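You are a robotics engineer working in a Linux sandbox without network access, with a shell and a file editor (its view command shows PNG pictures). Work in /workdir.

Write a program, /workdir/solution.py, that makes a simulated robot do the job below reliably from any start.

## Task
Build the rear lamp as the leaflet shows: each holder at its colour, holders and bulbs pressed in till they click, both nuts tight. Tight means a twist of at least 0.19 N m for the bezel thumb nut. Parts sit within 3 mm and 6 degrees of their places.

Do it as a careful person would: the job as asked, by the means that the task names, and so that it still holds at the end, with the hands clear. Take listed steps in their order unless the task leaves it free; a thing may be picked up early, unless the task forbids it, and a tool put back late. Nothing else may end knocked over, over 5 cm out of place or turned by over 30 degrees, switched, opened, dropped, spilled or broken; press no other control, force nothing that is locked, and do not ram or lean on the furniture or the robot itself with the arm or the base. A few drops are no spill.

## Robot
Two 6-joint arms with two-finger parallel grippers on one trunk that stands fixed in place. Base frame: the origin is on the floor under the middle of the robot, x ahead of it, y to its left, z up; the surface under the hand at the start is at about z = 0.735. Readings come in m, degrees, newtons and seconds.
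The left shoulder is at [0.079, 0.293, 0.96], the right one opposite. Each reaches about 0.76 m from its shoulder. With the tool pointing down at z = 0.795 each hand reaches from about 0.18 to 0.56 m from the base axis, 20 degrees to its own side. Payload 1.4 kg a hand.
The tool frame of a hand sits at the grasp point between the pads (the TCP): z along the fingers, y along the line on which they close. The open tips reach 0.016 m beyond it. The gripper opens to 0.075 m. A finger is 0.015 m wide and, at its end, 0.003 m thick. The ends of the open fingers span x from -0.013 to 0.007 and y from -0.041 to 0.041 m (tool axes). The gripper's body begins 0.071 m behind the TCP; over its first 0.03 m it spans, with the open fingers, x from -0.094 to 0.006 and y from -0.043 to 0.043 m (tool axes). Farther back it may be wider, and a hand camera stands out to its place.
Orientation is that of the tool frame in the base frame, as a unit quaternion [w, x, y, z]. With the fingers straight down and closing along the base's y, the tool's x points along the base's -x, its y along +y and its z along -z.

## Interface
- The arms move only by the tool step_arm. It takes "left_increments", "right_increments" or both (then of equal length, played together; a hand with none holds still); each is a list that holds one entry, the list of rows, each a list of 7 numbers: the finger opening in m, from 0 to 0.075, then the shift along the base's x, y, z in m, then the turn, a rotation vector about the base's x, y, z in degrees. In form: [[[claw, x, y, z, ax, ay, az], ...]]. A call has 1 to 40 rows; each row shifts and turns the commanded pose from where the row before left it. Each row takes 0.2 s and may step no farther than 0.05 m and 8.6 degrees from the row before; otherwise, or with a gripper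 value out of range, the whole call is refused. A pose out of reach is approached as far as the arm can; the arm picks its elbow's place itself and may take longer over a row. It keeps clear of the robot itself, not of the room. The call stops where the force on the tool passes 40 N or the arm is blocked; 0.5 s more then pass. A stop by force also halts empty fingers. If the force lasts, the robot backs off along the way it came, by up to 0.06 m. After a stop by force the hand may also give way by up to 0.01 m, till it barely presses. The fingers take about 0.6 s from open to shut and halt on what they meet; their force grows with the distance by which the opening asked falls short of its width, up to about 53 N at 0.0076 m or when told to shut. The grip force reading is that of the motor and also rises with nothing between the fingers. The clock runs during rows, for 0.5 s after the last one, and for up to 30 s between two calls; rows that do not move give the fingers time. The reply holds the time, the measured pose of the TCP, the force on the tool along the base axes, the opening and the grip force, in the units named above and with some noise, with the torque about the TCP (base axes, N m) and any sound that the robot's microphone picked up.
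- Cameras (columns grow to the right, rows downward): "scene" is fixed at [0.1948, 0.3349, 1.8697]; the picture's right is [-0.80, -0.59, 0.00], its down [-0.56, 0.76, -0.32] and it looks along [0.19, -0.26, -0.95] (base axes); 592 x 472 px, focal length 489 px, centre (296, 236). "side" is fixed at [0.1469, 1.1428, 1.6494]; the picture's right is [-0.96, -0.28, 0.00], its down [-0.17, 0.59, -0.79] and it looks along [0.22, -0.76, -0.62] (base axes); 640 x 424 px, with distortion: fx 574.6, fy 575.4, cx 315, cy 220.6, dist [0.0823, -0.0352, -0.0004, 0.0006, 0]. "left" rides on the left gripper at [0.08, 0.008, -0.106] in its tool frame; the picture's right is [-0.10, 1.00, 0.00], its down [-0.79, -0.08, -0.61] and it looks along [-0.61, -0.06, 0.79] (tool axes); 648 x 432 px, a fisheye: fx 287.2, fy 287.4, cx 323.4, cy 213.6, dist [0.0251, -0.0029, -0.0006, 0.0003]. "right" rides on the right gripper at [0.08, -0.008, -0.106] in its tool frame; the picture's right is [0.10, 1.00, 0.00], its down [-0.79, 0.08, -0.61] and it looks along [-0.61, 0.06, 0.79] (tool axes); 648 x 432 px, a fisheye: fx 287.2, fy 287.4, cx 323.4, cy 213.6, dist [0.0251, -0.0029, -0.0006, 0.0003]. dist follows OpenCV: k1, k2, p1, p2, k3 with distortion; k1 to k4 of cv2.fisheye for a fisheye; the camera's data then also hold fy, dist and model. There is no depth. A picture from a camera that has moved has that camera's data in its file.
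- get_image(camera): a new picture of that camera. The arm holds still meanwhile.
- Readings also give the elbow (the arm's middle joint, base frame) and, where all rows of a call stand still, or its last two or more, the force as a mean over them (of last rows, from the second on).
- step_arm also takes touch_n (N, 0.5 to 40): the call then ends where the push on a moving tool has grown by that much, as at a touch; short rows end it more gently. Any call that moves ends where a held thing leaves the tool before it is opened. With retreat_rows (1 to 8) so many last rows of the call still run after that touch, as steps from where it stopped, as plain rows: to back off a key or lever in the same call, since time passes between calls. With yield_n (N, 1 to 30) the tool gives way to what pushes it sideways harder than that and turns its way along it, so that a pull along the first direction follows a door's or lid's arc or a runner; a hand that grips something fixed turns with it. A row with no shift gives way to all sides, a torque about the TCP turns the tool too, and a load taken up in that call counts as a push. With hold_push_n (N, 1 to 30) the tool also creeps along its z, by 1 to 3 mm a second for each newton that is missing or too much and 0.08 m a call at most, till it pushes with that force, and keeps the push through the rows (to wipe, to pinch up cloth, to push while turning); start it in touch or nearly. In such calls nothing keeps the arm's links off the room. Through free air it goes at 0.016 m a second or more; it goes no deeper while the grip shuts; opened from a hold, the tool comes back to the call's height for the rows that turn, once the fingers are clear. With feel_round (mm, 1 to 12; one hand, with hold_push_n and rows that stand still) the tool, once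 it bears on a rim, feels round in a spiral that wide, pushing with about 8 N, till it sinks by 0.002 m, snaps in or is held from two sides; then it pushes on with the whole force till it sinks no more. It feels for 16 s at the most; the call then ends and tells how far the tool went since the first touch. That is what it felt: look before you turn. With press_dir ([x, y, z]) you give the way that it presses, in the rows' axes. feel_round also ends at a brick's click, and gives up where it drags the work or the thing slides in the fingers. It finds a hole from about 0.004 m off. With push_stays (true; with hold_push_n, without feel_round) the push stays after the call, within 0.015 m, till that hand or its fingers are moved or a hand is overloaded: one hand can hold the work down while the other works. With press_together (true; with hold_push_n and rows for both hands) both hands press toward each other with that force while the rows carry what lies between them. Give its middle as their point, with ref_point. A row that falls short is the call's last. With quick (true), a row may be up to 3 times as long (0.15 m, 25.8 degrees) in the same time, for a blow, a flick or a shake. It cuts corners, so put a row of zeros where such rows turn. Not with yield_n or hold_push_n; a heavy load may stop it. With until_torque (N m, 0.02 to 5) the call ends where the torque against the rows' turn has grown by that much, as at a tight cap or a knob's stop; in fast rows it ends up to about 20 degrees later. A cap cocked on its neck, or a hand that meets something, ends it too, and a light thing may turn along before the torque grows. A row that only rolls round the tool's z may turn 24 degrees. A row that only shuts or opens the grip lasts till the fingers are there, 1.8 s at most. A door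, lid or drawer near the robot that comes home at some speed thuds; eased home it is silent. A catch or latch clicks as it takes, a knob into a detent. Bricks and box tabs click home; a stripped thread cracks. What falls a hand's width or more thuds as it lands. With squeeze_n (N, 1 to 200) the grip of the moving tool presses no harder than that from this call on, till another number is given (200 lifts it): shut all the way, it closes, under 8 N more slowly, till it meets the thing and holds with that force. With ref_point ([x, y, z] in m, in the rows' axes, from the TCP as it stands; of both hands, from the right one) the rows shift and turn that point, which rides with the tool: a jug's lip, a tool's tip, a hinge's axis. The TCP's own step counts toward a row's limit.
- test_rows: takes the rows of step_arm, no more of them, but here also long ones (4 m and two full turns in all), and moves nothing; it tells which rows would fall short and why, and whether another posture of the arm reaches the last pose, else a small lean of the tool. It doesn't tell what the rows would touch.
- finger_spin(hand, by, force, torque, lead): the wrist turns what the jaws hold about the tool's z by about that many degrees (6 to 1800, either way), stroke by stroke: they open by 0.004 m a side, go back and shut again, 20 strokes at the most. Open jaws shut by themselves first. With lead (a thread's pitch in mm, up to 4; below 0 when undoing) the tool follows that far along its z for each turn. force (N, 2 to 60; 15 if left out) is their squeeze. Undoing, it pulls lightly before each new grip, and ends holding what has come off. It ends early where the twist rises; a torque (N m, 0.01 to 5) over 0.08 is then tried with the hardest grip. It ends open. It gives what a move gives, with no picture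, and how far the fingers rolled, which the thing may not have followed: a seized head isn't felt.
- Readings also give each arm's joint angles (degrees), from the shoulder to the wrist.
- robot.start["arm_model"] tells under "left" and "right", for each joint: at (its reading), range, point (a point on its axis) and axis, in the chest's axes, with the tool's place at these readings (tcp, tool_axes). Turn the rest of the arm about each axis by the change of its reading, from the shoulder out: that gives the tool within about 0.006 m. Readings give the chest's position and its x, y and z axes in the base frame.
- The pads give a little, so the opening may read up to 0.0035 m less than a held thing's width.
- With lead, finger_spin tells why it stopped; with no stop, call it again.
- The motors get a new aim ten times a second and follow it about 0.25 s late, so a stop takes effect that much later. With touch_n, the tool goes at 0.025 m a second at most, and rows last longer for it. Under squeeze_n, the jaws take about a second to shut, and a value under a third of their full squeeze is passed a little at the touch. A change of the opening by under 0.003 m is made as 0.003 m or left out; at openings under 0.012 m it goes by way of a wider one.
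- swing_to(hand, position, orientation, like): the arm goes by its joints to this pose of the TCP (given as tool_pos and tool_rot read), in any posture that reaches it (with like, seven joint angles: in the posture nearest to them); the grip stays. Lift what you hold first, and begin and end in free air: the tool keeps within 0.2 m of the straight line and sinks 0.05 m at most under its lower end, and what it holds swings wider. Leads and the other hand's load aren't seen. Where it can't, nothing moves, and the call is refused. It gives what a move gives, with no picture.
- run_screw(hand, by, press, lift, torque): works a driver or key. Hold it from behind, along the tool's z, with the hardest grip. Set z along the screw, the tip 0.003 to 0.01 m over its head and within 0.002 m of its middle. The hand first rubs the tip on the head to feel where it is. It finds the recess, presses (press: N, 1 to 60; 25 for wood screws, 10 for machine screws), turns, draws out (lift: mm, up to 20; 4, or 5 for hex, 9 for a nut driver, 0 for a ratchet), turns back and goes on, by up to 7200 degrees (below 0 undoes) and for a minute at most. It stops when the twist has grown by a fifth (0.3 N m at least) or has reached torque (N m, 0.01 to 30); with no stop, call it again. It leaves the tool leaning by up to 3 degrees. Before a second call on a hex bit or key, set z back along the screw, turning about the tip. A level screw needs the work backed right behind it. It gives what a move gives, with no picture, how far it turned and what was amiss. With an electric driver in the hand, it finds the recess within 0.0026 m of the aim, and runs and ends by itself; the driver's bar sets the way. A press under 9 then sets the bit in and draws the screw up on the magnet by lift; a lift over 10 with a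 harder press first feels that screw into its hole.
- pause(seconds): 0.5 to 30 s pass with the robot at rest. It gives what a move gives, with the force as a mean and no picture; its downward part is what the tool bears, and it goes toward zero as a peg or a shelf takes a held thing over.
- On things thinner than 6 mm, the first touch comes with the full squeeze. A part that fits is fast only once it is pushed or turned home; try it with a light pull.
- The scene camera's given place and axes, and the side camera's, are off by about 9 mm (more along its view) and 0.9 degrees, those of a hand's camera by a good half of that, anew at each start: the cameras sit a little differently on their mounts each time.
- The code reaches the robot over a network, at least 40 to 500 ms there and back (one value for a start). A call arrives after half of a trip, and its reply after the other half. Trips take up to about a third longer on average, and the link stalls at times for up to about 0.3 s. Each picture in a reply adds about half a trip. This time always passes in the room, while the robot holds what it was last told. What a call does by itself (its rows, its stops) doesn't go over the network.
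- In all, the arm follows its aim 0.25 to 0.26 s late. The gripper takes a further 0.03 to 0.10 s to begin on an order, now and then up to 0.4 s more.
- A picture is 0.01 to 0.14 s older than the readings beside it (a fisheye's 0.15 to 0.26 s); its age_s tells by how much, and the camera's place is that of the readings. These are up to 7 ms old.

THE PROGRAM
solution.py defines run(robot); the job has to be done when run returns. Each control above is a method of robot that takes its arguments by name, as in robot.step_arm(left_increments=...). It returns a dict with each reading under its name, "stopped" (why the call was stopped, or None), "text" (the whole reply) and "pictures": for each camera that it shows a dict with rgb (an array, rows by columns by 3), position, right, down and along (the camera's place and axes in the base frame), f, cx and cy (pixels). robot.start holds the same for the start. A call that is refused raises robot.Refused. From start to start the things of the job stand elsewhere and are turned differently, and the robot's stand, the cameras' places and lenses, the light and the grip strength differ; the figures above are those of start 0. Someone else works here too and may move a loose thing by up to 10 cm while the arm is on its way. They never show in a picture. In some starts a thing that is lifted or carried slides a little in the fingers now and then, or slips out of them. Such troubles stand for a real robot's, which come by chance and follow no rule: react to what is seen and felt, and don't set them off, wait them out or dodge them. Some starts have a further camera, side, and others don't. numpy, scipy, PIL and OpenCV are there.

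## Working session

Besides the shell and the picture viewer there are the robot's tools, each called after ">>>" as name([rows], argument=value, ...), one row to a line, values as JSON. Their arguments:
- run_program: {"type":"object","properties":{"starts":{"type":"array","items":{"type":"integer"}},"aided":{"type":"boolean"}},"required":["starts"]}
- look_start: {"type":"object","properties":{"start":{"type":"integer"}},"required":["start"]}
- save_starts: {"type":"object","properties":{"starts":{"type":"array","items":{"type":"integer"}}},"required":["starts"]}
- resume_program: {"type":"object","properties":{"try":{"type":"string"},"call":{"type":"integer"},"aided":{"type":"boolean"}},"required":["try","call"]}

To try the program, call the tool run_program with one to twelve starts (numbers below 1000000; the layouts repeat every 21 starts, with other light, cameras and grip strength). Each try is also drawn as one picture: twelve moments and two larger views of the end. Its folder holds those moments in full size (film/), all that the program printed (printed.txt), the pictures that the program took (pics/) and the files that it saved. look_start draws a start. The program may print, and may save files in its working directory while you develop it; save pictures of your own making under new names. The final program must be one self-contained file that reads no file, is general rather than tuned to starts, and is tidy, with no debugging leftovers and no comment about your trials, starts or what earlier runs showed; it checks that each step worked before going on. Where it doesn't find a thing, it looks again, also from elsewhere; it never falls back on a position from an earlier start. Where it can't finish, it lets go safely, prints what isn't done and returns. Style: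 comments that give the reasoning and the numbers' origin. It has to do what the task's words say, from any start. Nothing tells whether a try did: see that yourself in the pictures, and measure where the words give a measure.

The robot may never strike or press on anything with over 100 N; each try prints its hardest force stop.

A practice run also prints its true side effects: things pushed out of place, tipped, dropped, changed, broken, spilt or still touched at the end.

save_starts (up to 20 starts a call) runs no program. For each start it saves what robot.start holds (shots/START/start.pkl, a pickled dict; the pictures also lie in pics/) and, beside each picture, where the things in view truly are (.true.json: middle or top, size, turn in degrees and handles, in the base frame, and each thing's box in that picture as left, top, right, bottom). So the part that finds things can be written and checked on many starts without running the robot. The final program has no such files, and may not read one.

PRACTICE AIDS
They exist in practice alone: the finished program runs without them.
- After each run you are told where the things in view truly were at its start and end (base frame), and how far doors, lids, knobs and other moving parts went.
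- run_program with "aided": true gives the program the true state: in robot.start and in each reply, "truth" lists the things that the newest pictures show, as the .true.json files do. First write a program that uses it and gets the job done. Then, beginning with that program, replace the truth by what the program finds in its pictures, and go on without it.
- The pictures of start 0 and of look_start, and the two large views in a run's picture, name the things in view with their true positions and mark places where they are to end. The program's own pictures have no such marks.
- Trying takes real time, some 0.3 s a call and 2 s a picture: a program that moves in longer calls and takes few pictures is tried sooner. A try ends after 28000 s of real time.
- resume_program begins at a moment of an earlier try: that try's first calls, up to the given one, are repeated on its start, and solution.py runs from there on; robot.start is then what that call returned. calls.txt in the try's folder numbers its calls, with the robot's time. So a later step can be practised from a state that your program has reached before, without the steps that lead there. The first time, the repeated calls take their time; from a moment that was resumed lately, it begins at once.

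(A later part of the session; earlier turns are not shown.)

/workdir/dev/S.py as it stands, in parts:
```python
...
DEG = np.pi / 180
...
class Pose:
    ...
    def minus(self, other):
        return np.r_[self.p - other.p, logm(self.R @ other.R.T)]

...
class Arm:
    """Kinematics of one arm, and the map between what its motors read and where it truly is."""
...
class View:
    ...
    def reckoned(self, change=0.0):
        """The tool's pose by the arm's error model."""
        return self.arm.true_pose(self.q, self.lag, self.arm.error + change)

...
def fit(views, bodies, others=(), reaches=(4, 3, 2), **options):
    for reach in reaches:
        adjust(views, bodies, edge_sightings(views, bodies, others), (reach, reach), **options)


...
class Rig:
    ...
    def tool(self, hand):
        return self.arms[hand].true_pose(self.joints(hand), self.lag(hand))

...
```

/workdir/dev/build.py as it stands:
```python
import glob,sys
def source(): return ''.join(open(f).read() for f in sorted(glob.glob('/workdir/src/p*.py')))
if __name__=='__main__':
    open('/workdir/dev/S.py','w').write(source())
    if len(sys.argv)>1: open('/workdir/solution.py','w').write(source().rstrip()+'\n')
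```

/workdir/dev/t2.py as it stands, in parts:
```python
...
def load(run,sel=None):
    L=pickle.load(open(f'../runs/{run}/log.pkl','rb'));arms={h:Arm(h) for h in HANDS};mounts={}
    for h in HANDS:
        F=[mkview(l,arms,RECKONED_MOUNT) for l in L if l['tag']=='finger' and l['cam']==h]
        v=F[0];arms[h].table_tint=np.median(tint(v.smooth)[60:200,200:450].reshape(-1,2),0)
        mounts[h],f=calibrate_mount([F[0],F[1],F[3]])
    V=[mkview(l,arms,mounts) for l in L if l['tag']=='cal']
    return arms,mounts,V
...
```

>>> run_program(starts=[0], aided=true)

```text
start 0: the program ran to its end; ended at 242 s after 150 calls; force stops 0; side effects: none; picture: runs/007_start0/film.png
truly, at the start (base frame, m): rear lamp housing middle [0.45, 0.015, 0.771], turned -90.0 degrees; reflector cup middle [0.471, 0.544, 0.754], turned 21.0 degrees; amber lens middle [0.534, 0.418, 0.763], turned -180.0 degrees; reflector cup middle [0.446, 0.418, 0.757], turned -180.0 degrees; red lens middle [0.691, 0.311, 0.754], turned -146.0 degrees; reflector cup middle [0.446, 0.342, 0.757], turned -180.0 degrees; red lens middle [0.557, 0.512, 0.763], turned 13.0 degrees; reflector cup middle [0.461, 0.243, 0.757], turned 167.0 degrees; clear lens middle [0.566, 0.234, 0.76], turned -2.0 degrees; lamp bezel middle [0.578, -0.002, 0.761], turned -83.0 degrees; orange bulb holder middle [0.418, -0.185, 0.746], turned 106.0 degrees; amber flasher bulb middle [0.485, -0.312, 0.768], turned 0.0 degrees; red bulb holder middle [0.369, -0.411, 0.747], turned 31.0 degrees; clear signal bulb middle [0.522, -0.447, 0.754], turned -36.0 degrees; blue bulb holder middle [0.423, -0.556, 0.747], turned 107.0 degrees; clear signal bulb middle [0.459, -0.383, 0.768],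 turned 142.0 degrees
truly, at the end (base frame, m): rear lamp housing middle [0.353, 0.013, 0.771], turned -91.0 degrees; reflector cup middle [0.471, 0.544, 0.754], turned 21.0 degrees; amber lens middle [0.534, 0.418, 0.763], turned -180.0 degrees; reflector cup middle [0.446, 0.418, 0.757], turned -180.0 degrees; red lens middle [0.691, 0.311, 0.754], turned -146.0 degrees; reflector cup middle [0.446, 0.342, 0.757], turned -180.0 degrees; red lens middle [0.557, 0.512, 0.763], turned 13.0 degrees; reflector cup middle [0.461, 0.243, 0.757], turned 167.0 degrees; clear lens middle [0.566, 0.234, 0.76], turned -2.0 degrees; lamp bezel middle [0.578, -0.002, 0.761], turned -83.0 degrees; orange bulb holder middle [0.418, -0.185, 0.746], turned 106.0 degrees; amber flasher bulb middle [0.485, -0.312, 0.768], turned 0.0 degrees; red bulb holder middle [0.369, -0.411, 0.747], turned 31.0 degrees; clear signal bulb middle [0.522, -0.447, 0.754], turned -36.0 degrees; blue bulb holder middle [0.423, -0.556, 0.747], turned 107.0 degrees; clear signal bulb middle [0.459, -0.383, 0.768], turned 142.0 degrees
```

```bash
cd /workdir; cut -c1-330 runs/007_start0/out.txt; head -5 runs/007_start0/calls.txt; sed -n 78,84p runs/007_start0/calls.txt
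```

```text
left mount 0.9519230769230769 [ 0.74 -1.23  0.59 -0.09 -0.66  0.72]
right mount 0.9519230769230769 [ 1.71 -5.38 -8.28 -0.48 -0.49 -0.34]
res [0.71 0.7  0.5  0.08 0.08 0.11] [array([    0.83, 10081.  ]), array([   0.77, 1095.  ]), array([   0.87, 3651.  ]), array([   0.79, 4974.  ])]
left [ 0.78 -0.61  0.02  3.6  -2.1  -0.41  0.61  1.26 -7.1   0.14 -1.01  0.09  0.04  0.27  0.26]
right [-0.53  0.17 -0.15  2.77  2.21 -0.13 -0.66 -1.   -4.99 -0.02 -1.24  0.07  0.04  0.26  0.27]
[437.75  16.24 735.06] -89.78668864380845
[476.02 380.66 734.99] -89.7437890584716
[ 474.   -348.39  734.97] -89.80311411336751
[566.22  -0.41 758.99] -82.42822577159967
calls done 112.6
hover t 128.5 p [299.99 -99.51 769.66] aim-read [0.61 1.83 1.39] F [-1.7, -0.7, 0.6] w 0.0 38.2 | None | ["right joints allow a turn about the tool's z of: [120.0, -120.0]"]
touch t 131.2 p [301.35 -96.73 753.37] aim-read [-0.69 -0.88 -9.44] F [0.6, -0.1, 0.4] w 0.0 38.8 | stopped in row 10 (right hand): the force on the tool changed by as much as was asked; the commanded pose now lies on the row's line, as far along as the tool got | ["right joints allow a turn about the tool's z of: [120.0, -120.0
still t 132.5 p [301.24 -96.49 753.24] aim-read [-0.59 -1.08 -9.34] F [-0.1, 0.0, 1.3] w 0.0 38.1 | None | ["right joints allow a turn about the tool's z of: [120.0, -120.0]"]
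up3 t 133.6 p [299.77 -97.44 753.51] aim-read [ 0.61 -0.28 -7.14] F [1.0, 0.6, -0.8] w 0.0 38.7 | None | ["right joints allow a turn about the tool's z of: [120.0, -120.0]"]
up3 t 134.7 p [299.74 -97.9  755.65] aim-read [ 0.61  0.12 -6.44] F [0.6, 0.2, -0.5] w 0.0 38.4 | None | ["right joints allow a turn about the tool's z of: [120.0, -120.0]"]
up3 t 135.8 p [299.13 -98.69 758.07] aim-read [ 1.11  0.82 -5.94] F [-0.1, -0.9, -1.5] w 0.0 38.8 | None | ["right joints allow a turn about the tool's z of: [120.0, -120.0]"]
up3 t 136.9 p [299.55 -98.44 761.81] aim-read [ 0.71  0.62 -6.54] F [0.5, 0.4, -0.3] w 0.0 38.2 | None | ["right joints allow a turn about the tool's z of: [120.0, -120.0]"]
up30 t 138.0 p [297.91 -98.82 793.24] aim-read [ 1.71  1.12 -7.64] F [0.7, 0.1, -0.5] w 0.0 38.1 | None | ["right joints allow a turn about the tool's z of: [120.0, -120.0]"]
hover t 143.1 p [ 299.44 -101.67  757.57] aim-read [ 1.04  1.29 -2.34] F [0.3, 0.1, -0.7] w 0.0 37.9 | None | ["right joints allow a turn about the tool's z of: [120.0, -120.0]"]
hold t 145.8 p [ 300.16 -101.29  748.39] aim-read [0.64 0.99 5.06] F [-2.0, -1.0, 8.7] w 0.0 38.4 | None | ["right joints allow a turn about the tool's z of: [120.0, -120.0]"]
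hold t 148.5 p [ 300.34 -101.63  746.93] aim-read [0.54 1.29 6.26] F [-2.6, -1.3, 19.2] w 0.0 38.9 | None | ["right joints allow a turn about the tool's z of: [120.0, -120.0]"]
still t 149.8 p [ 300.34 -101.63  746.93] aim-read [0.54 1.29 6.26] F [-2.5, -2.1, 19.6] w 0.0 37.9 | None | ["right joints allow a turn about the tool's z of: [120.0, -120.0]"]
up30 t 150.9 p [ 299.63 -101.29  742.22] aim-read [ 0.84  0.69 34.06] F [1.1, 0.0, 3.1] w 0.0 38.7 | None | ["right joints allow a turn about the tool's z of: [120.0, -120.0]"]
hover t 161.4 p [ 299.55 -497.53  769.2 ] aim-read [ 0.3  -0.44  3.55] F [0.3, 0.1, 0.2] w 0.0 38.5 | None | ["right joints allow a turn about the tool's z of: [120.0, -120.0]"]
touch t 164.4 p [ 303.86 -502.73  752.7 ] aim-read [-2.94  1.65 -6.87] F [1.4, -0.4, 1.2] w 0.0 37.9 | stopped in row 10 (right hand): the force on the tool changed by as much as was asked; the commanded pose now lies on the row's line, as far along as the tool got | ["right joints allow a turn about the tool's z of: [120.0, -12
still t 165.7 p [ 303.85 -502.61  752.7 ] aim-read [-2.94  1.55 -6.87] F [0.6, -0.8, 1.9] w 0.0 38.4 | None | ["right joints allow a turn about the tool's z of: [120.0, -120.0]"]
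up3 t 166.8 p [ 303.12 -501.62  752.84] aim-read [-2.34  0.75 -4.57] F [1.3, -0.5, -0.6] w 0.0 38.7 | None | ["right joints allow a turn about the tool's z of: [120.0, -120.0]"]
up3 t 167.9 p [ 303.2  -502.49  755.44] aim-read [-2.44  1.45 -4.27] F [0.6, 0.7, -0.6] w 0.0 38.0 | None | ["right joints allow a turn about the tool's z of: [120.0, -120.0]"]
up3 t 169.0 p [ 301.52 -501.06  757.76] aim-read [-1.04  0.25 -3.67] F [-0.5, -0.1, 0.4] w 0.0 38.5 | None | ["right joints allow a turn about the tool's z of: [120.0, -120.0]"]
up3 t 170.1 p [ 300.64 -499.98  760.03] aim-read [-0.34 -0.65 -3.07] F [0.8, 1.2, -0.6] w 0.0 38.0 | None | ["right joints allow a turn about the tool's z of: [120.0, -120.0]"]
up30 t 171.2 p [ 299.61 -498.81  789.71] aim-read [ 0.16 -1.75 -2.77] F [0.8, -0.3, 0.2] w 0.0 38.5 | None | ["right joints allow a turn about the tool's z of: [120.0, -120.0]"]
hover t 173.9 p [ 299.55 -499.58  758.2 ] aim-read [-0.18  0.3  -5.51] F [0.3, 0.1, 0.1] w 0.0 38.2 | None | ["right joints allow a turn about the tool's z of: [120.0, -120.0]"]
hold t 176.6 p [ 298.66 -500.18  748.84] aim-read [0.72 0.8  1.99] F [-1.1, 0.2, 10.4] w 0.0 38.3 | None | ["right joints allow a turn about the tool's z of: [120.0, -120.0]"]
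hold t 179.3 p [ 298.67 -500.74  747.54] aim-read [0.82 1.2  3.09] F [-2.0, 1.7, 19.3] w 0.0 38.3 | None | ["right joints allow a turn about the tool's z of: [120.0, -120.0]"]
still t 180.6 p [ 298.67 -500.74  747.54] aim-read [0.82 1.2  3.09] F [-2.2, 1.9, 18.9] w 0.0 38.7 | None | ["right joints allow a turn about the tool's z of: [120.0, -120.0]"]
up30 t 181.7 p [ 298.58 -500.13  743.43] aim-read [ 0.62  1.   30.39] F [2.4, 0.4, 2.2] w 0.0 38.2 | None | ["right joints allow a turn about the tool's z of: [120.0, -120.0]"]
grip t 217.5 p [437.45 177.24 778.67] aim-read [-2.22  2.65 -0.93] F [-0.1, 1.0, -0.7] w 0.0175 53.4 | None | ["left joints allow a turn about the tool's z of: [140.0, -100.0]"]
grip t 219.0 p [ 438.26 -145.07  777.1 ] aim-read [ 2.34 -0.58  1.63] F [0.3, 0.3, 1.6] w 0.0175 52.8 | None | ["right joints allow a turn about the tool's z of: [100.0, -140.0]"]
lift t 220.5 p [430.54 176.89 777.65] aim-read [ 3.21  3.73 12.42] F [-0.1, -2.1, -0.4] w 0.0175 52.9 | None | ["left joints allow a turn about the tool's z of: [140.0, -100.0]", "right joints allow a turn about the tool's z of: [100.0, -140.0]"]
lift t 220.5 p [ 430.02 -145.78  779.18] aim-read [ 8.91 -0.72 14.14] F [0.6, 1.1, -4.0] w 0.0175 52.9 | None | ["left joints allow a turn about the tool's z of: [140.0, -100.0]", "right joints allow a turn about the tool's z of: [100.0, -140.0]"]
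carry t 225.2 p [337.43 177.38 799.2 ] aim-read [2.65 4.32 5.31] F [2.7, -2.0, -5.1] w 0.0175 53.1 | None | ["left joints allow a turn about the tool's z of: [150.0, -90.0]", "right joints allow a turn about the tool's z of: [90.0, -150.0]"]
carry t 225.2 p [ 339.52 -145.03  797.12] aim-read [8.   0.43 9.61] F [1.3, 2.4, -4.3] w 0.0175 53.0 | None | ["left joints allow a turn about the tool's z of: [150.0, -90.0]", "right joints allow a turn about the tool's z of: [90.0, -150.0]"]
down t 227.2 p [340.13 176.1  782.12] aim-read [0.51 5.94 1.22] F [-0.6, -0.8, -3.2] w 0.0175 52.8 | None | ["left joints allow a turn about the tool's z of: [150.0, -90.0]", "right joints allow a turn about the tool's z of: [90.0, -150.0]"]
down t 227.2 p [ 337.76 -146.44  780.94] aim-read [8.96 1.29 6.28] F [0.9, 1.4, -3.8] w 0.0175 52.6 | None | ["left joints allow a turn about the tool's z of: [150.0, -90.0]", "right joints allow a turn about the tool's z of: [90.0, -150.0]"]
1 2.9 s step_arm
2 4.8 s step_arm
3 8.3 s step_arm
4 8.4 s get_image
5 10.2 s step_arm
78 128.5 s step_arm
79 131.2 s step_arm
80 132.5 s step_arm
81 133.6 s step_arm
82 134.7 s step_arm
83 135.8 s step_arm
84 136.9 s step_arm
```

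View /workdir/runs/007_start0/film.png

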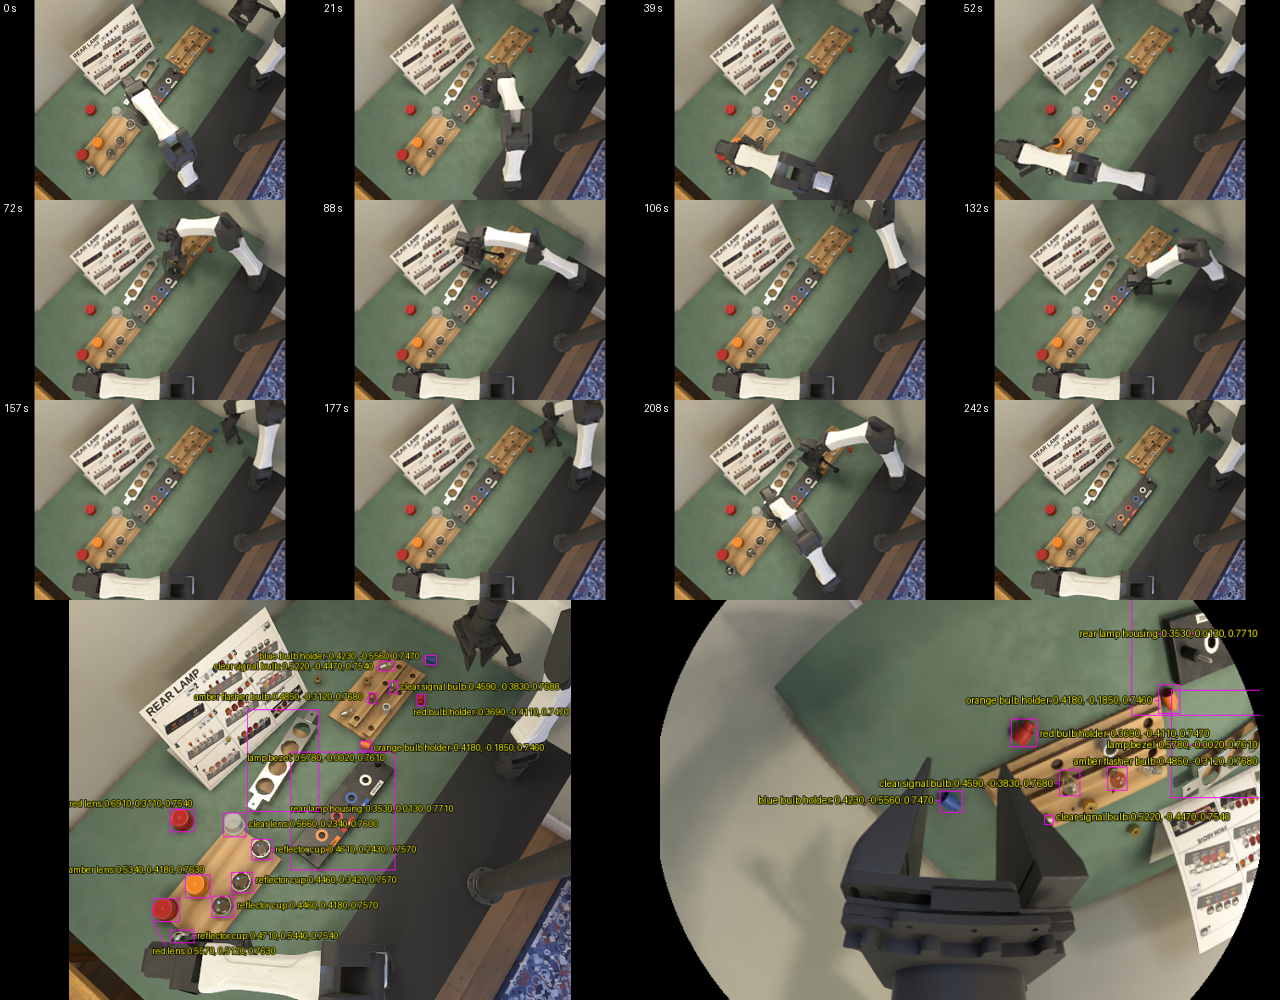

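```bash
cd /workdir/dev
cat > t10.py <<'EOF'
from lab import *
d=pickle.load(open('../runs/007_start0/state.pkl','rb'));V,B,g=d['V'],d['B'],d['g']
for w in (0,0.12,0.25,0.4):
    Arm.WIND_UP=w
    for i in range(2): fit(V,B,arms=list(g.arms.values()),reaches=(2,))
    R=np.array([v.tool.minus(v.reckoned()) for v in V]);print(w,(R/s6).std(0))
print(np.array([v.lag for v in V]).mean(0)/DEG,np.array([v.lag for v in V]).std(0)/DEG)
EOF
python3 t10.py
```

```text
0 [0.75 0.88 0.56 0.08 0.09 0.12]
0.12 [0.72 0.79 0.51 0.08 0.08 0.11]
0.25 [0.73 0.7  0.53 0.08 0.09 0.1 ]
0.4 [0.79 0.65 0.64 0.1  0.1  0.12]
[ 0.04 -0.02 -0.22  0.2  -0.01  0.08] [0.17 0.55 0.82 0.62 0.28 0.37]
```

```bash
cd /workdir && ls && wc -l src/* dev/*.py && cat dev/build.py
```

```text
dev
pics
runs
shots
solution.py
src
start0
tmp
   236 src/p1_arm.py
   229 src/p2_view.py
   255 src/p3_shape.py
    66 src/p4_parts.py
   115 src/p5_find.py
   107 src/p6_rig.py
  1008 dev/S.py
   560 dev/S2.py
    49 dev/ba0.py
    32 dev/ba1.py
    32 dev/ba2.py
     5 dev/build.py
    36 dev/cam.py
    91 dev/dims.py
    50 dev/dims2.py
    15 dev/edge.py
    26 dev/f0.py
    51 dev/f1.py
    18 dev/k0.py
    21 dev/k1.py
    51 dev/kin.py
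    51 dev/lab.py
    24 dev/mos.py
    29 dev/plan_survey.py
    44 dev/rob0.py
    16 dev/t1.py
     7 dev/t10.py
    25 dev/t2.py
    14 dev/t3.py
    15 dev/t4.py
    28 dev/t5.py
    21 dev/t6.py
    18 dev/t7.py
    20 dev/t8.py
    30 dev/t9.py
    12 dev/vw.py
  3407 total
import glob,sys
def source(): return ''.join(open(f).read() for f in sorted(glob.glob('/workdir/src/p*.py')))
if __name__=='__main__':
    open('/workdir/dev/S.py','w').write(source())
    if len(sys.argv)>1: open('/workdir/solution.py','w').write(source().rstrip()+'\n')
```

```bash
cd /workdir && cat src/p1_arm.py src/p2_view.py
```

```text
import cv2
import numpy as np
import scipy.sparse
import scipy.sparse.csgraph
import scipy.sparse.linalg
from scipy import ndimage
from scipy.spatial.distance import cdist
from scipy.spatial.transform import Rotation

MM = 0.001
DEG = np.pi / 180
EX, EY, EZ = np.eye(3)
TABLE = 0.735                       # height of the work top (task sheet)
HANDS = ("left", "right")
SIDE = {"left": 1.0, "right": -1.0}


class Trouble(Exception):
    """A step did not work; the caller looks again and retries, or gives up."""


# ----------------------------------------------------------------------------------------------
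# Geometry
# ----------------------------------------------------------------------------------------------

def unit(v):
    v = np.asarray(v, float)
    return v / (np.linalg.norm(v, axis=-1, keepdims=True) + 1e-12)


def turn(axis, angle):
    """Rotation matrices about the x (0), y (1) or z (2) axis, for an array of angles."""
    angle = np.asarray(angle, float)
    R = np.zeros(angle.shape + (3, 3))
    i, j = (axis + 1) % 3, (axis + 2) % 3
    R[..., axis, axis] = 1
    R[..., i, i] = R[..., j, j] = np.cos(angle)
    R[..., j, i] = np.sin(angle)
    R[..., i, j] = -np.sin(angle)
    return R


def expm(v):
    return Rotation.from_rotvec(v).as_matrix()


def logm(R):
    return Rotation.from_matrix(R).as_rotvec()


def swing(a, b):
    """The shortest rotation that takes direction a to direction b."""
    axis = np.cross(a, b)
    if np.linalg.norm(axis) < 1e-9:
        axis = np.cross(a, EX if abs(a[0]) < 0.9 else EY)
    return expm(unit(axis) * angle_between(a, b))


def angle_between(a, b):
    return np.arctan2(np.linalg.norm(np.cross(a, b), axis=-1), np.sum(np.multiply(a, b), -1))


def wrap(angle):
    return (angle + np.pi) % (2 * np.pi) - np.pi


class Pose:
    """A rigid frame, or an array of them: origin p and axes as the columns of R."""

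    def __init__(self, p=(0, 0, 0), R=np.eye(3)):
        self.p, self.R = np.array(p, float), np.array(R, float)

    def __matmul__(self, other):
        return Pose(self.p + (self.R @ other.p[..., None])[..., 0], self.R @ other.R)

    def __getitem__(self, index):
        return Pose(self.p[index], self.R[index])

    def inv(self):
        Rt = np.swapaxes(self.R, -1, -2)
        return Pose(-(Rt @ self.p[..., None])[..., 0], Rt)

    def out(self, points):
        """Points of this frame, in the outer frame."""
        points = np.asarray(points, float) @ np.swapaxes(self.R, -1, -2)
        return points + (self.p if self.p.ndim == 1 else self.p[:, None])

    def into(self, points):
        return (np.asarray(points, float) - self.p) @ self.R

    def shifted(self, shift):
        return Pose(self.p + shift, self.R)

    def nudged(self, step):
        """Shifted by step[:3] and turned about its origin by step[3:], in outer axes."""
        return Pose(self.p + step[:3], expm(step[3:]) @ self.R)

    def minus(self, other):
        return np.r_[self.p - other.p, logm(self.R @ other.R.T)]

    @property
    def axis(self):
        return self.R[..., 2]

    @property
    def yaw(self):
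        return np.arctan2(self.R[..., 1, 0], self.R[..., 0, 0])


def flat(x, y, z, yaw=0.0):
    return Pose([x, y, z], turn(2, yaw))


def grid(*axes):
    """Every combination of the given values, one to a row."""
    return np.stack(np.meshgrid(*axes, indexing="ij"), -1).reshape(-1, len(axes))


def span(half, step):
    n = int(round(half / step))
    return np.arange(-n, n + 1) * step


# ----------------------------------------------------------------------------------------------
# Arm: link lengths and ranges are those of robot.start["arm_model"], turned back to a square
# posture. Both arms use the same signs here: yaw, three pitches, side swing, roll.
# ----------------------------------------------------------------------------------------------

SHOULDER_OUT, UPPER, FORE, FORE_SET, WRIST, HAND, CRANK = 0.02, 0.264, 0.245, 0.06, 0.074, 0.1663, 0.044
FORE_LENGTH, FORE_BEND = np.hypot(FORE, FORE_SET), np.arctan2(FORE_SET, FORE)
JOINT_LOW = np.array([-148, -88, 22, -88, -88, -118]) * DEG    # elbow: stay 8 degrees off straight
JOINT_HIGH = np.array([148, 118, 175, 88, 88, 118]) * DEG
DOWN = np.diag([-1.0, 1.0, -1.0])


def lean(heading, tilt):
    """Tool axes with a level closing line. The camera faces `heading`; a positive tilt swings
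    the fingers that way and the camera down."""
    return turn(2, heading) @ turn(1, -np.asarray(tilt, float)) @ DOWN


class Arm:
    """Kinematics of one arm, and the map between what its motors read and where it truly is."""

    # Unknowns of the calibration: six joint zeros, shift and tilt of the shoulder, and the sag
    # of joints 2 to 5 (rad per N m of gravity torque).
    ERROR_MEAN = np.r_[0, 0.5, np.zeros(8), -1.0, 0.05, 0.04, 0.25, 0.27] * DEG
    ERROR_SD = np.r_[np.array([1, 1, 1, 3, 3, 2]) * DEG, [8 * MM] * 3, [0.7 * DEG] * 2,
                     np.array([0.04, 0.04, 0.2, 0.15]) * DEG]
    PLAY = np.array([0, 0, 0, 0.12, 0.12, 0]) * DEG     # gear play, taken up by the hand's weight
    WIND_UP = 0.25          # a link trails its motor by this share of the motor's own lag

    def __init__(self, hand):
        self.hand = hand
        self.base = np.array([0.06, 0.3 * SIDE[hand], 0.96])
        self.error = self.ERROR_MEAN.copy()
        self.table_tint = np.zeros(2)           # the table's colour to this arm's camera

    def chain(self, q):
        """Tool pose, and a point and the direction of each joint axis."""
        q = np.asarray(q, float)
        R1 = turn(2, q[..., 0])
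        R2 = R1 @ turn(1, q[..., 1])
        R3 = R2 @ turn(1, q[..., 2] - np.pi / 2)
        R4 = R3 @ turn(1, q[..., 3] - np.pi / 2)
        R5 = R4 @ turn(0, q[..., 4])
        R = R5 @ turn(2, q[..., 5]) @ DOWN
        shoulder = self.base + R1[..., 0] * SHOULDER_OUT
        elbow = shoulder + R2[..., 2] * UPPER
        wrist = elbow + R3[..., 0] * FORE + R3[..., 2] * FORE_SET
        cross = wrist - R4[..., 2] * WRIST
        tcp = cross + R[..., 0] * CRANK + R[..., 2] * HAND
        points = np.stack([self.base + 0 * tcp, shoulder, elbow, wrist, cross, cross], -2)
        axes = np.stack([R1[..., 2], R1[..., 1], R1[..., 1], R1[..., 1], R4[..., 0], R5[..., 2]], -2)
        return Pose(tcp, R), points, axes

    def forward(self, q):
        return self.chain(q)[0]

    def inverse(self, pose):
        """Joint angles for a tool pose. The last two axes cross in the arm's upright plane,
        which gives the first joint; the rest is a plane two-link problem."""
        w = pose.p - pose.R[..., 0] * CRANK - pose.R[..., 2] * HAND - self.base
        yaw = np.arctan2(w[..., 1], w[..., 0])
        M = turn(2, -yaw) @ pose.R @ DOWN
        pitch = np.arctan2(M[..., 0, 2], M[..., 2, 2])
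        r = np.hypot(w[..., 0], w[..., 1]) - SHOULDER_OUT + WRIST * np.sin(pitch)
        z = w[..., 2] + WRIST * np.cos(pitch)
        bend = np.arccos(np.clip((r * r + z * z - UPPER ** 2 - FORE_LENGTH ** 2) / (2 * UPPER * FORE_LENGTH), -1, 1))
        lift = np.arctan2(r, z) - np.arctan2(FORE_LENGTH * np.sin(bend), UPPER + FORE_LENGTH * np.cos(bend))
        elbow = bend + FORE_BEND
        return np.stack([yaw, lift, elbow, pitch + np.pi - lift - elbow,
                         -np.arcsin(np.clip(M[..., 1, 2], -1, 1)), np.arctan2(M[..., 1, 0], M[..., 1, 1])], -1)

    def gravity(self, q):
        """Rough gravity torques (N m); only their shape matters, the calibration scales them."""
        tool, points, axes = self.chain(q)
        middles = [(points[..., j, :] + points[..., j + 1, :]) / 2 for j in (1, 2, 3)]
        middles += [points[..., 4, :] + tool.axis * 0.02, points[..., 4, :] + tool.axis * 0.09 + tool.R[..., 0] * 0.01]
        torque = np.zeros(np.shape(q))
        for link, (middle, kg) in enumerate(zip(middles, (1.2, 0.9, 0.45, 0.4, 0.55)), 1):
            moment = np.cross(middle[..., None, :] - points, -9.81 * kg * EZ)
            torque[..., :link + 1] += np.sum(moment * axes, -1)[..., :link + 1]
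        return torque

    def bend(self, q, error):
        torque = self.gravity(q)
        return error[:6] + np.r_[0, error[11:15], 0] * torque + self.PLAY * np.tanh(torque / 0.05)

    def stand(self, error):
        R = expm(np.r_[error[9:11], 0])
        return Pose(self.base + error[6:9] - R @ self.base, R)

    def true_pose(self, q, lag=0.0, error=None):
        """Where the tool is when the motors read q and are `lag` short of their aim."""
        error = self.error if error is None else error
        return self.stand(error) @ self.forward(q + self.bend(q, error) - self.WIND_UP * lag)

    def joints_for(self, pose):
        """The motor readings at which the tool truly is at this pose."""
        q = self.inverse(self.stand(self.error).inv() @ pose)
        return q - self.bend(q - self.error[:6], self.error)

    def room(self, pose):
        """Angle left to the nearest joint limit at this pose; negative when out of reach."""
        q = self.joints_for(pose)
        straight = q[..., 2] + self.error[2] < JOINT_LOW[2]
        return np.where(straight, -1.0, np.minimum(q - JOINT_LOW, JOINT_HIGH - q).min(-1))

    def bearing(self, point):
        return np.arctan2(point[..., 1] - self.base[1], point[..., 0] - self.base[0])

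    def distance(self, point):
        return np.linalg.norm((point - self.base)[..., :2], axis=-1)


# ----------------------------------------------------------------------------------------------
# Hand-camera pictures
# ----------------------------------------------------------------------------------------------

# Corners of a finger in the tool frame, y counted from its pad, measured from hand-camera
# pictures at several openings: tip inside, tip outside, knee, shoulder, heel of the tip, and a
# point far up the sloping back edge.
FINGER = np.array([[6.02, 0, 15.3], [6.66, 2.63, 15.5], [6.67, 7.49, -11.8], [6.65, 24.77, -53.2],
                   [-6.74, -0.26, 13.7], [-54.55, 2.43, -41.2]]) * MM
FINGER_EDGES = ((0, 1, 2), (1, 2, 8), (2, 3, 12), (0, 4, 3), (4, 5, 16))     # from, to, samples
# The camera's place on the tool as the robot reckons it (from its own readings).
RECKONED_MOUNT = {"left": Pose([0.07946, 0.00917, -0.10595], expm([-0.4970, -0.5474, 1.6011])),
                  "right": Pose([0.07939, -0.00734, -0.10680], expm([-0.5340, -0.4838, 1.4151]))}


GAMMA = 2.2


def sample(image, uv, how=cv2.INTER_LINEAR):
    """Image values at an array of pixel positions."""
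    shape, n = uv.shape[:-1], uv[..., 0].size
    rows = -(-max(n, 1) // 1024)                  # cv2.remap takes only so many rows and columns
    where = np.zeros((rows * 1024, 2), np.float32)
    where[:n] = uv.reshape(-1, 2)
    values = cv2.remap(image, where.reshape(rows, 1024, 2), None, how, borderMode=cv2.BORDER_REPLICATE)
    return values.reshape(rows * 1024, -1)[:n].reshape(shape + image.shape[2:])


def tint(rgb):
    """Colour without brightness: the logarithms of red and of blue against green."""
    log = np.log(rgb + 0.02)
    return np.stack([log[..., 0] - log[..., 1], log[..., 2] - log[..., 1]], -1)


class View:
    """One fisheye picture with the poses of its camera and of the tool that carries it."""

    def __init__(self, picture, arm, mount, opening, aim):
        self.arm, self.mount, self.opening = arm, mount, opening
        self.rgb = picture["rgb"]
        self.focal = np.array([picture["f"], picture.get("fy", picture["f"])])
        self.centre = np.array([picture["cx"], picture["cy"]])
        self.dist = np.array(picture["dist"], float)
        u, _, vt = np.linalg.svd(np.array([picture["right"], picture["down"], picture["along"]], float).T)
        self.q = arm.inverse(Pose(picture["position"], u @ vt) @ RECKONED_MOUNT[arm.hand].inv())
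        self.lag = aim - self.q
        self.cache = {}
        self.put(self.reckoned())

    def reckoned(self, change=0.0):
        """The tool's pose by the arm's error model."""
        return self.arm.true_pose(self.q, self.lag, self.arm.error + change)

    def put(self, tool):
        self.tool, self.camera = tool, tool @ self.mount

    def pixel(self, local):
        """Pixels of points given in the camera's own frame (OpenCV's fisheye model)."""
        r = np.hypot(local[..., 0], local[..., 1]) + 1e-12
        angle = np.arctan2(r, local[..., 2])
        bent = angle * (1 + angle ** 2 * np.polyval(self.dist[::-1], angle ** 2))
        return local[..., :2] * (bent / r)[..., None] * self.focal + self.centre

    def project(self, points):
        return self.pixel(self.camera.into(points))

    def ray(self, uv):
        d = (uv - self.centre) / self.focal
        angle = bent = np.linalg.norm(d, axis=-1) + 1e-12
        for _ in range(5):
            angle = bent / (1 + angle ** 2 * np.polyval(self.dist[::-1], angle ** 2))
        return np.concatenate([d * (np.sin(angle) / bent)[..., None], np.cos(angle)[..., None]], -1) @ self.camera.R.T

    def on_level(self, uv, z):
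        d = self.ray(uv)
        return self.camera.p + d * ((z - self.camera.p[2]) / np.minimum(d[..., 2], -1e-3))[..., None]

    def in_picture(self, points, border=6):
        uv = self.project(points)
        size = np.array(self.rgb.shape[1::-1])
        disc = np.linalg.norm(uv - self.centre, axis=-1) < 0.485 * size[0] - border      # the lens's round image
        return disc & np.all((uv > border) & (uv < size - 1 - border), -1)

    def behind_hand(self, points, margin=1.5 * MM):
        """Whether the sight line passes the gripper's front face or a finger's inner face."""
        eye = self.mount.p
        d = self.tool.into(points) - eye
        half = self.opening / 2
        with np.errstate(divide="ignore", invalid="ignore"):
            t = (FINGER[1, 0] - eye[0]) / d[..., 0]
            y, z = np.abs(eye[1] + t * d[..., 1]) - half, eye[2] + t * d[..., 2]
            thick = np.interp(-z, [-FINGER[1, 2], -FINGER[2, 2], -FINGER[3, 2], 0.062], [*FINGER[1:4, 1], 0.029])
            finger = (y > -margin) & (y < thick + margin) & (z < FINGER[1, 2] + margin)
            body = (z < -0.057 + margin) & (y + half < np.maximum(0.05, half + 0.032))
            hidden = (t > 0) & (t < 1) & (finger | body)
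            t = (np.sign(d[..., 1]) * max(half - margin / 2, 0) - eye[1]) / d[..., 1]
            x, z = eye[0] + t * d[..., 0], eye[2] + t * d[..., 2]
            back = np.interp(-z, [-FINGER[4, 2], 0.08], [FINGER[4, 0], -0.088])
            hidden |= (t > 0) & (t < 1) & (x < FINGER[1, 0]) & (x > back - margin) & (z < FINGER[1, 2] + margin)
        return hidden

    def sees(self, points, margin=1.5 * MM):
        return self.in_picture(points) & ~self.behind_hand(points, margin)

    def open_pixels(self):
        """Mask of the pixels that show the room, not the hand or the lens's rim."""
        if "open" not in self.cache:
            rows, cols = self.rgb.shape[:2]
            far = self.camera.p + 0.3 * self.ray(grid(np.arange(0, rows, 2) + 0.5, np.arange(0, cols, 2) + 0.5)[:, ::-1])
            self.cache["open"] = np.kron(self.sees(far).reshape(rows // 2, -1), np.ones((2, 2))).astype(np.uint8)
        return self.cache["open"]

    @property
    def colours(self):
        """Each pixel's tint and (logarithm of) brightness against the table's, which takes out
        the camera's colour cast and exposure."""
        if "colours" not in self.cache:
            tints, light = tint(self.smooth) - np.float32(self.arm.table_tint), np.log(self.smooth.max(-1) + 0.02)
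            table = (np.linalg.norm(tints, axis=-1) < 0.06) & (self.open_pixels() > 0)
            self.cache["colours"] = np.dstack([tints, light - np.median(light[table] if table.sum() > 500 else light)])
        return self.cache["colours"]

    @property
    def smooth(self):
        if "smooth" not in self.cache:
            self.cache["smooth"] = cv2.GaussianBlur(self.rgb.astype(np.float32) / 255, (0, 0), 0.7)
        return self.cache["smooth"]

    @property
    def linear(self):
        """The picture in units of light, where blur does not shift an edge."""
        if "linear" not in self.cache:
            self.cache["linear"] = cv2.GaussianBlur((self.rgb.astype(np.float32) / 255) ** GAMMA, (0, 0), 0.7)
        return self.cache["linear"]

    def across(self, points, tangents):
        """Pixels of edge points, and the unit normals of those edges in the picture."""
        uv = self.project(points)
        t = unit(self.project(points + 1e-4 * unit(tangents)) - uv)
        return uv, np.stack([t[:, 1], -t[:, 0]], -1)

    def find_edges(self, uv, normal, reach):
        """Offset (pixels, along the normal) and contrast of the best edge near each point."""
        s = span(reach + 1.5, 0.5)
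        side = np.stack([-normal[:, 1], normal[:, 0]], -1)[:, None]
        line = uv[:, None] + s[:, None] * normal[:, None]
        colour = sample(self.linear, np.stack([line - 1.2 * side, line, line + 1.2 * side]), cv2.INTER_CUBIC).mean(0)
        slope = np.linalg.norm(colour[:, 4:] - colour[:, :-4], axis=-1) / 2
        contrast = slope / (0.1 + GAMMA * colour[:, 2:-2].max(-1))         # the same in sun and shade
        s = s[2:-2]
        peak = (slope[:, 1:-1] >= slope[:, :-2]) & (slope[:, 1:-1] > slope[:, 2:])
        merit = peak * np.sqrt(contrast[:, 1:-1]) * np.exp(-0.5 * (s[1:-1] / (0.6 * reach)) ** 2)
        k, rows = merit.argmax(1) + 1, np.arange(len(uv))
        a, b, c = slope[rows, k - 1], slope[rows, k], slope[rows, k + 1]
        offset = s[k] + np.clip(0.25 * (a - c) / np.minimum(a - 2 * b + c, -1e-9), -0.5, 0.5)
        return offset, contrast[rows, k] * (merit.max(1) > 0)

    def edge_maps(self):
        """For 8 edge directions, how clearly each pixel lies near such an edge (0 to 1)."""
        if "edges" not in self.cache:
            image = cv2.GaussianBlur(self.smooth, (0, 0), 0.8)
            scale = 8 * (0.15 + image.max(-1, keepdims=True))
            gx, gy = cv2.Sobel(image, -1, 1, 0) / scale, cv2.Sobel(image, -1, 0, 1) / scale
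            xx, xy, yy = (cv2.GaussianBlur((a * b).sum(-1), (0, 0), 0.8) for a, b in ((gx, gx), (gx, gy), (gy, gy)))
            maps = []
            for angle in np.arange(8) * np.pi / 8:
                along = (xx - yy) * np.float32(np.cos(2 * angle)) + 2 * xy * np.float32(np.sin(2 * angle))
                clear = np.maximum(along, 0) ** 2 / ((xx + yy + 1e-9) * (xx + yy + 0.03 ** 2))
                maps.append(cv2.GaussianBlur(clear, (0, 0), 0.7))
            self.cache["edges"] = (np.stack(maps) * 255).astype(np.uint8)
        return self.cache["edges"]

    def edge_support(self, uv, normal):
        maps = self.edge_maps()
        way = np.round(np.arctan2(normal[..., 1], normal[..., 0]) * 8 / np.pi).astype(int) % 8
        col = np.clip(uv[..., 0] + 0.5, 0, maps.shape[2] - 1).astype(int)
        row = np.clip(uv[..., 1] + 0.5, 0, maps.shape[1] - 1).astype(int)
        return maps[way, row, col] / np.float32(255)


def finger_outline(opening):
    """Points and tangents of both fingers' outline in the tool frame."""
    points, tangents = [], []
    for a, b, n in FINGER_EDGES[:5 if opening > 0.035 else 3]:      # nearly shut, the back edges are hidden
        points.append(np.linspace(FINGER[a], FINGER[b], n + 2)[1:-1] + EY * opening / 2)
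        tangents.append(np.tile(FINGER[b] - FINGER[a], (n, 1)))
    points, tangents, mirror = np.concatenate(points), np.concatenate(tangents), [1, -1, 1]
    return np.r_[points, points * mirror], np.r_[tangents, tangents * mirror]


def edge_weight(offset, contrast, reach):
    """Faint edges and edges far from the model count less; a clear one is good to 0.4 px."""
    return np.clip(contrast / 0.05, 0, 1) ** 2 / (1 + (offset / (0.25 * reach)) ** 2) ** 2 / 0.4 ** 2


def pose_jacobian(view, points, uv, normal, origin):
    """How edge points move along their normals (pixels) as their body shifts and turns."""
    J = np.stack([np.sum((view.project(points + 1e-6 * e) - uv) * normal, -1) / 1e-6 for e in np.eye(3)], -1)
    return np.c_[J, np.cross(points - origin, J)]


def calibrate_mount(views):
    """The camera's true place on the tool, from the fingers' outline at several openings.
    The task sheet puts it about 5 mm and half a degree off the reckoned one."""
    reckoned = RECKONED_MOUNT[views[0].arm.hand]
    shifts = grid(span(0.018, 0.001), span(0.018, 0.001), span(0.024, 0.002)) @ reckoned.R.T
    support = np.zeros(len(shifts))
    for view in views:
        view.mount = reckoned
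        view.put(Pose())
        points, tangents = (a[::2] for a in finger_outline(view.opening))
        support += view.edge_support(view.project(points - shifts[:, None]), view.across(points, tangents)[1]).mean(1)
    hand = Pose(-shifts[support.argmax()])             # moving the hand is the same as moving the camera back
    centre = Pose(reckoned.p)
    prior = np.r_[[6 * MM] * 3, [0.4 * DEG] * 3] ** -2.0
    for reach in (4, 4, 3, 2, 2, 2):
        H, b, found = np.diag(prior), -prior * (hand @ centre).minus(centre), []
        for view in views:
            points, tangents = finger_outline(view.opening)
            points = hand.out(points)
            uv, normal = view.across(points, tangents)
            offset, contrast = view.find_edges(uv, normal, reach)
            J, w = pose_jacobian(view, points, uv, normal, hand.out(centre.p)), edge_weight(offset, contrast, reach)
            H, b = H + J.T @ (J * w[:, None]), b + J.T @ (w * offset)
            found.append((np.abs(offset) < 0.7) & (contrast > 0.03))
        hand = (hand @ centre).nudged(np.linalg.solve(H, b)) @ centre.inv()
    return hand.inv() @ reckoned, np.concatenate(found).mean()
```

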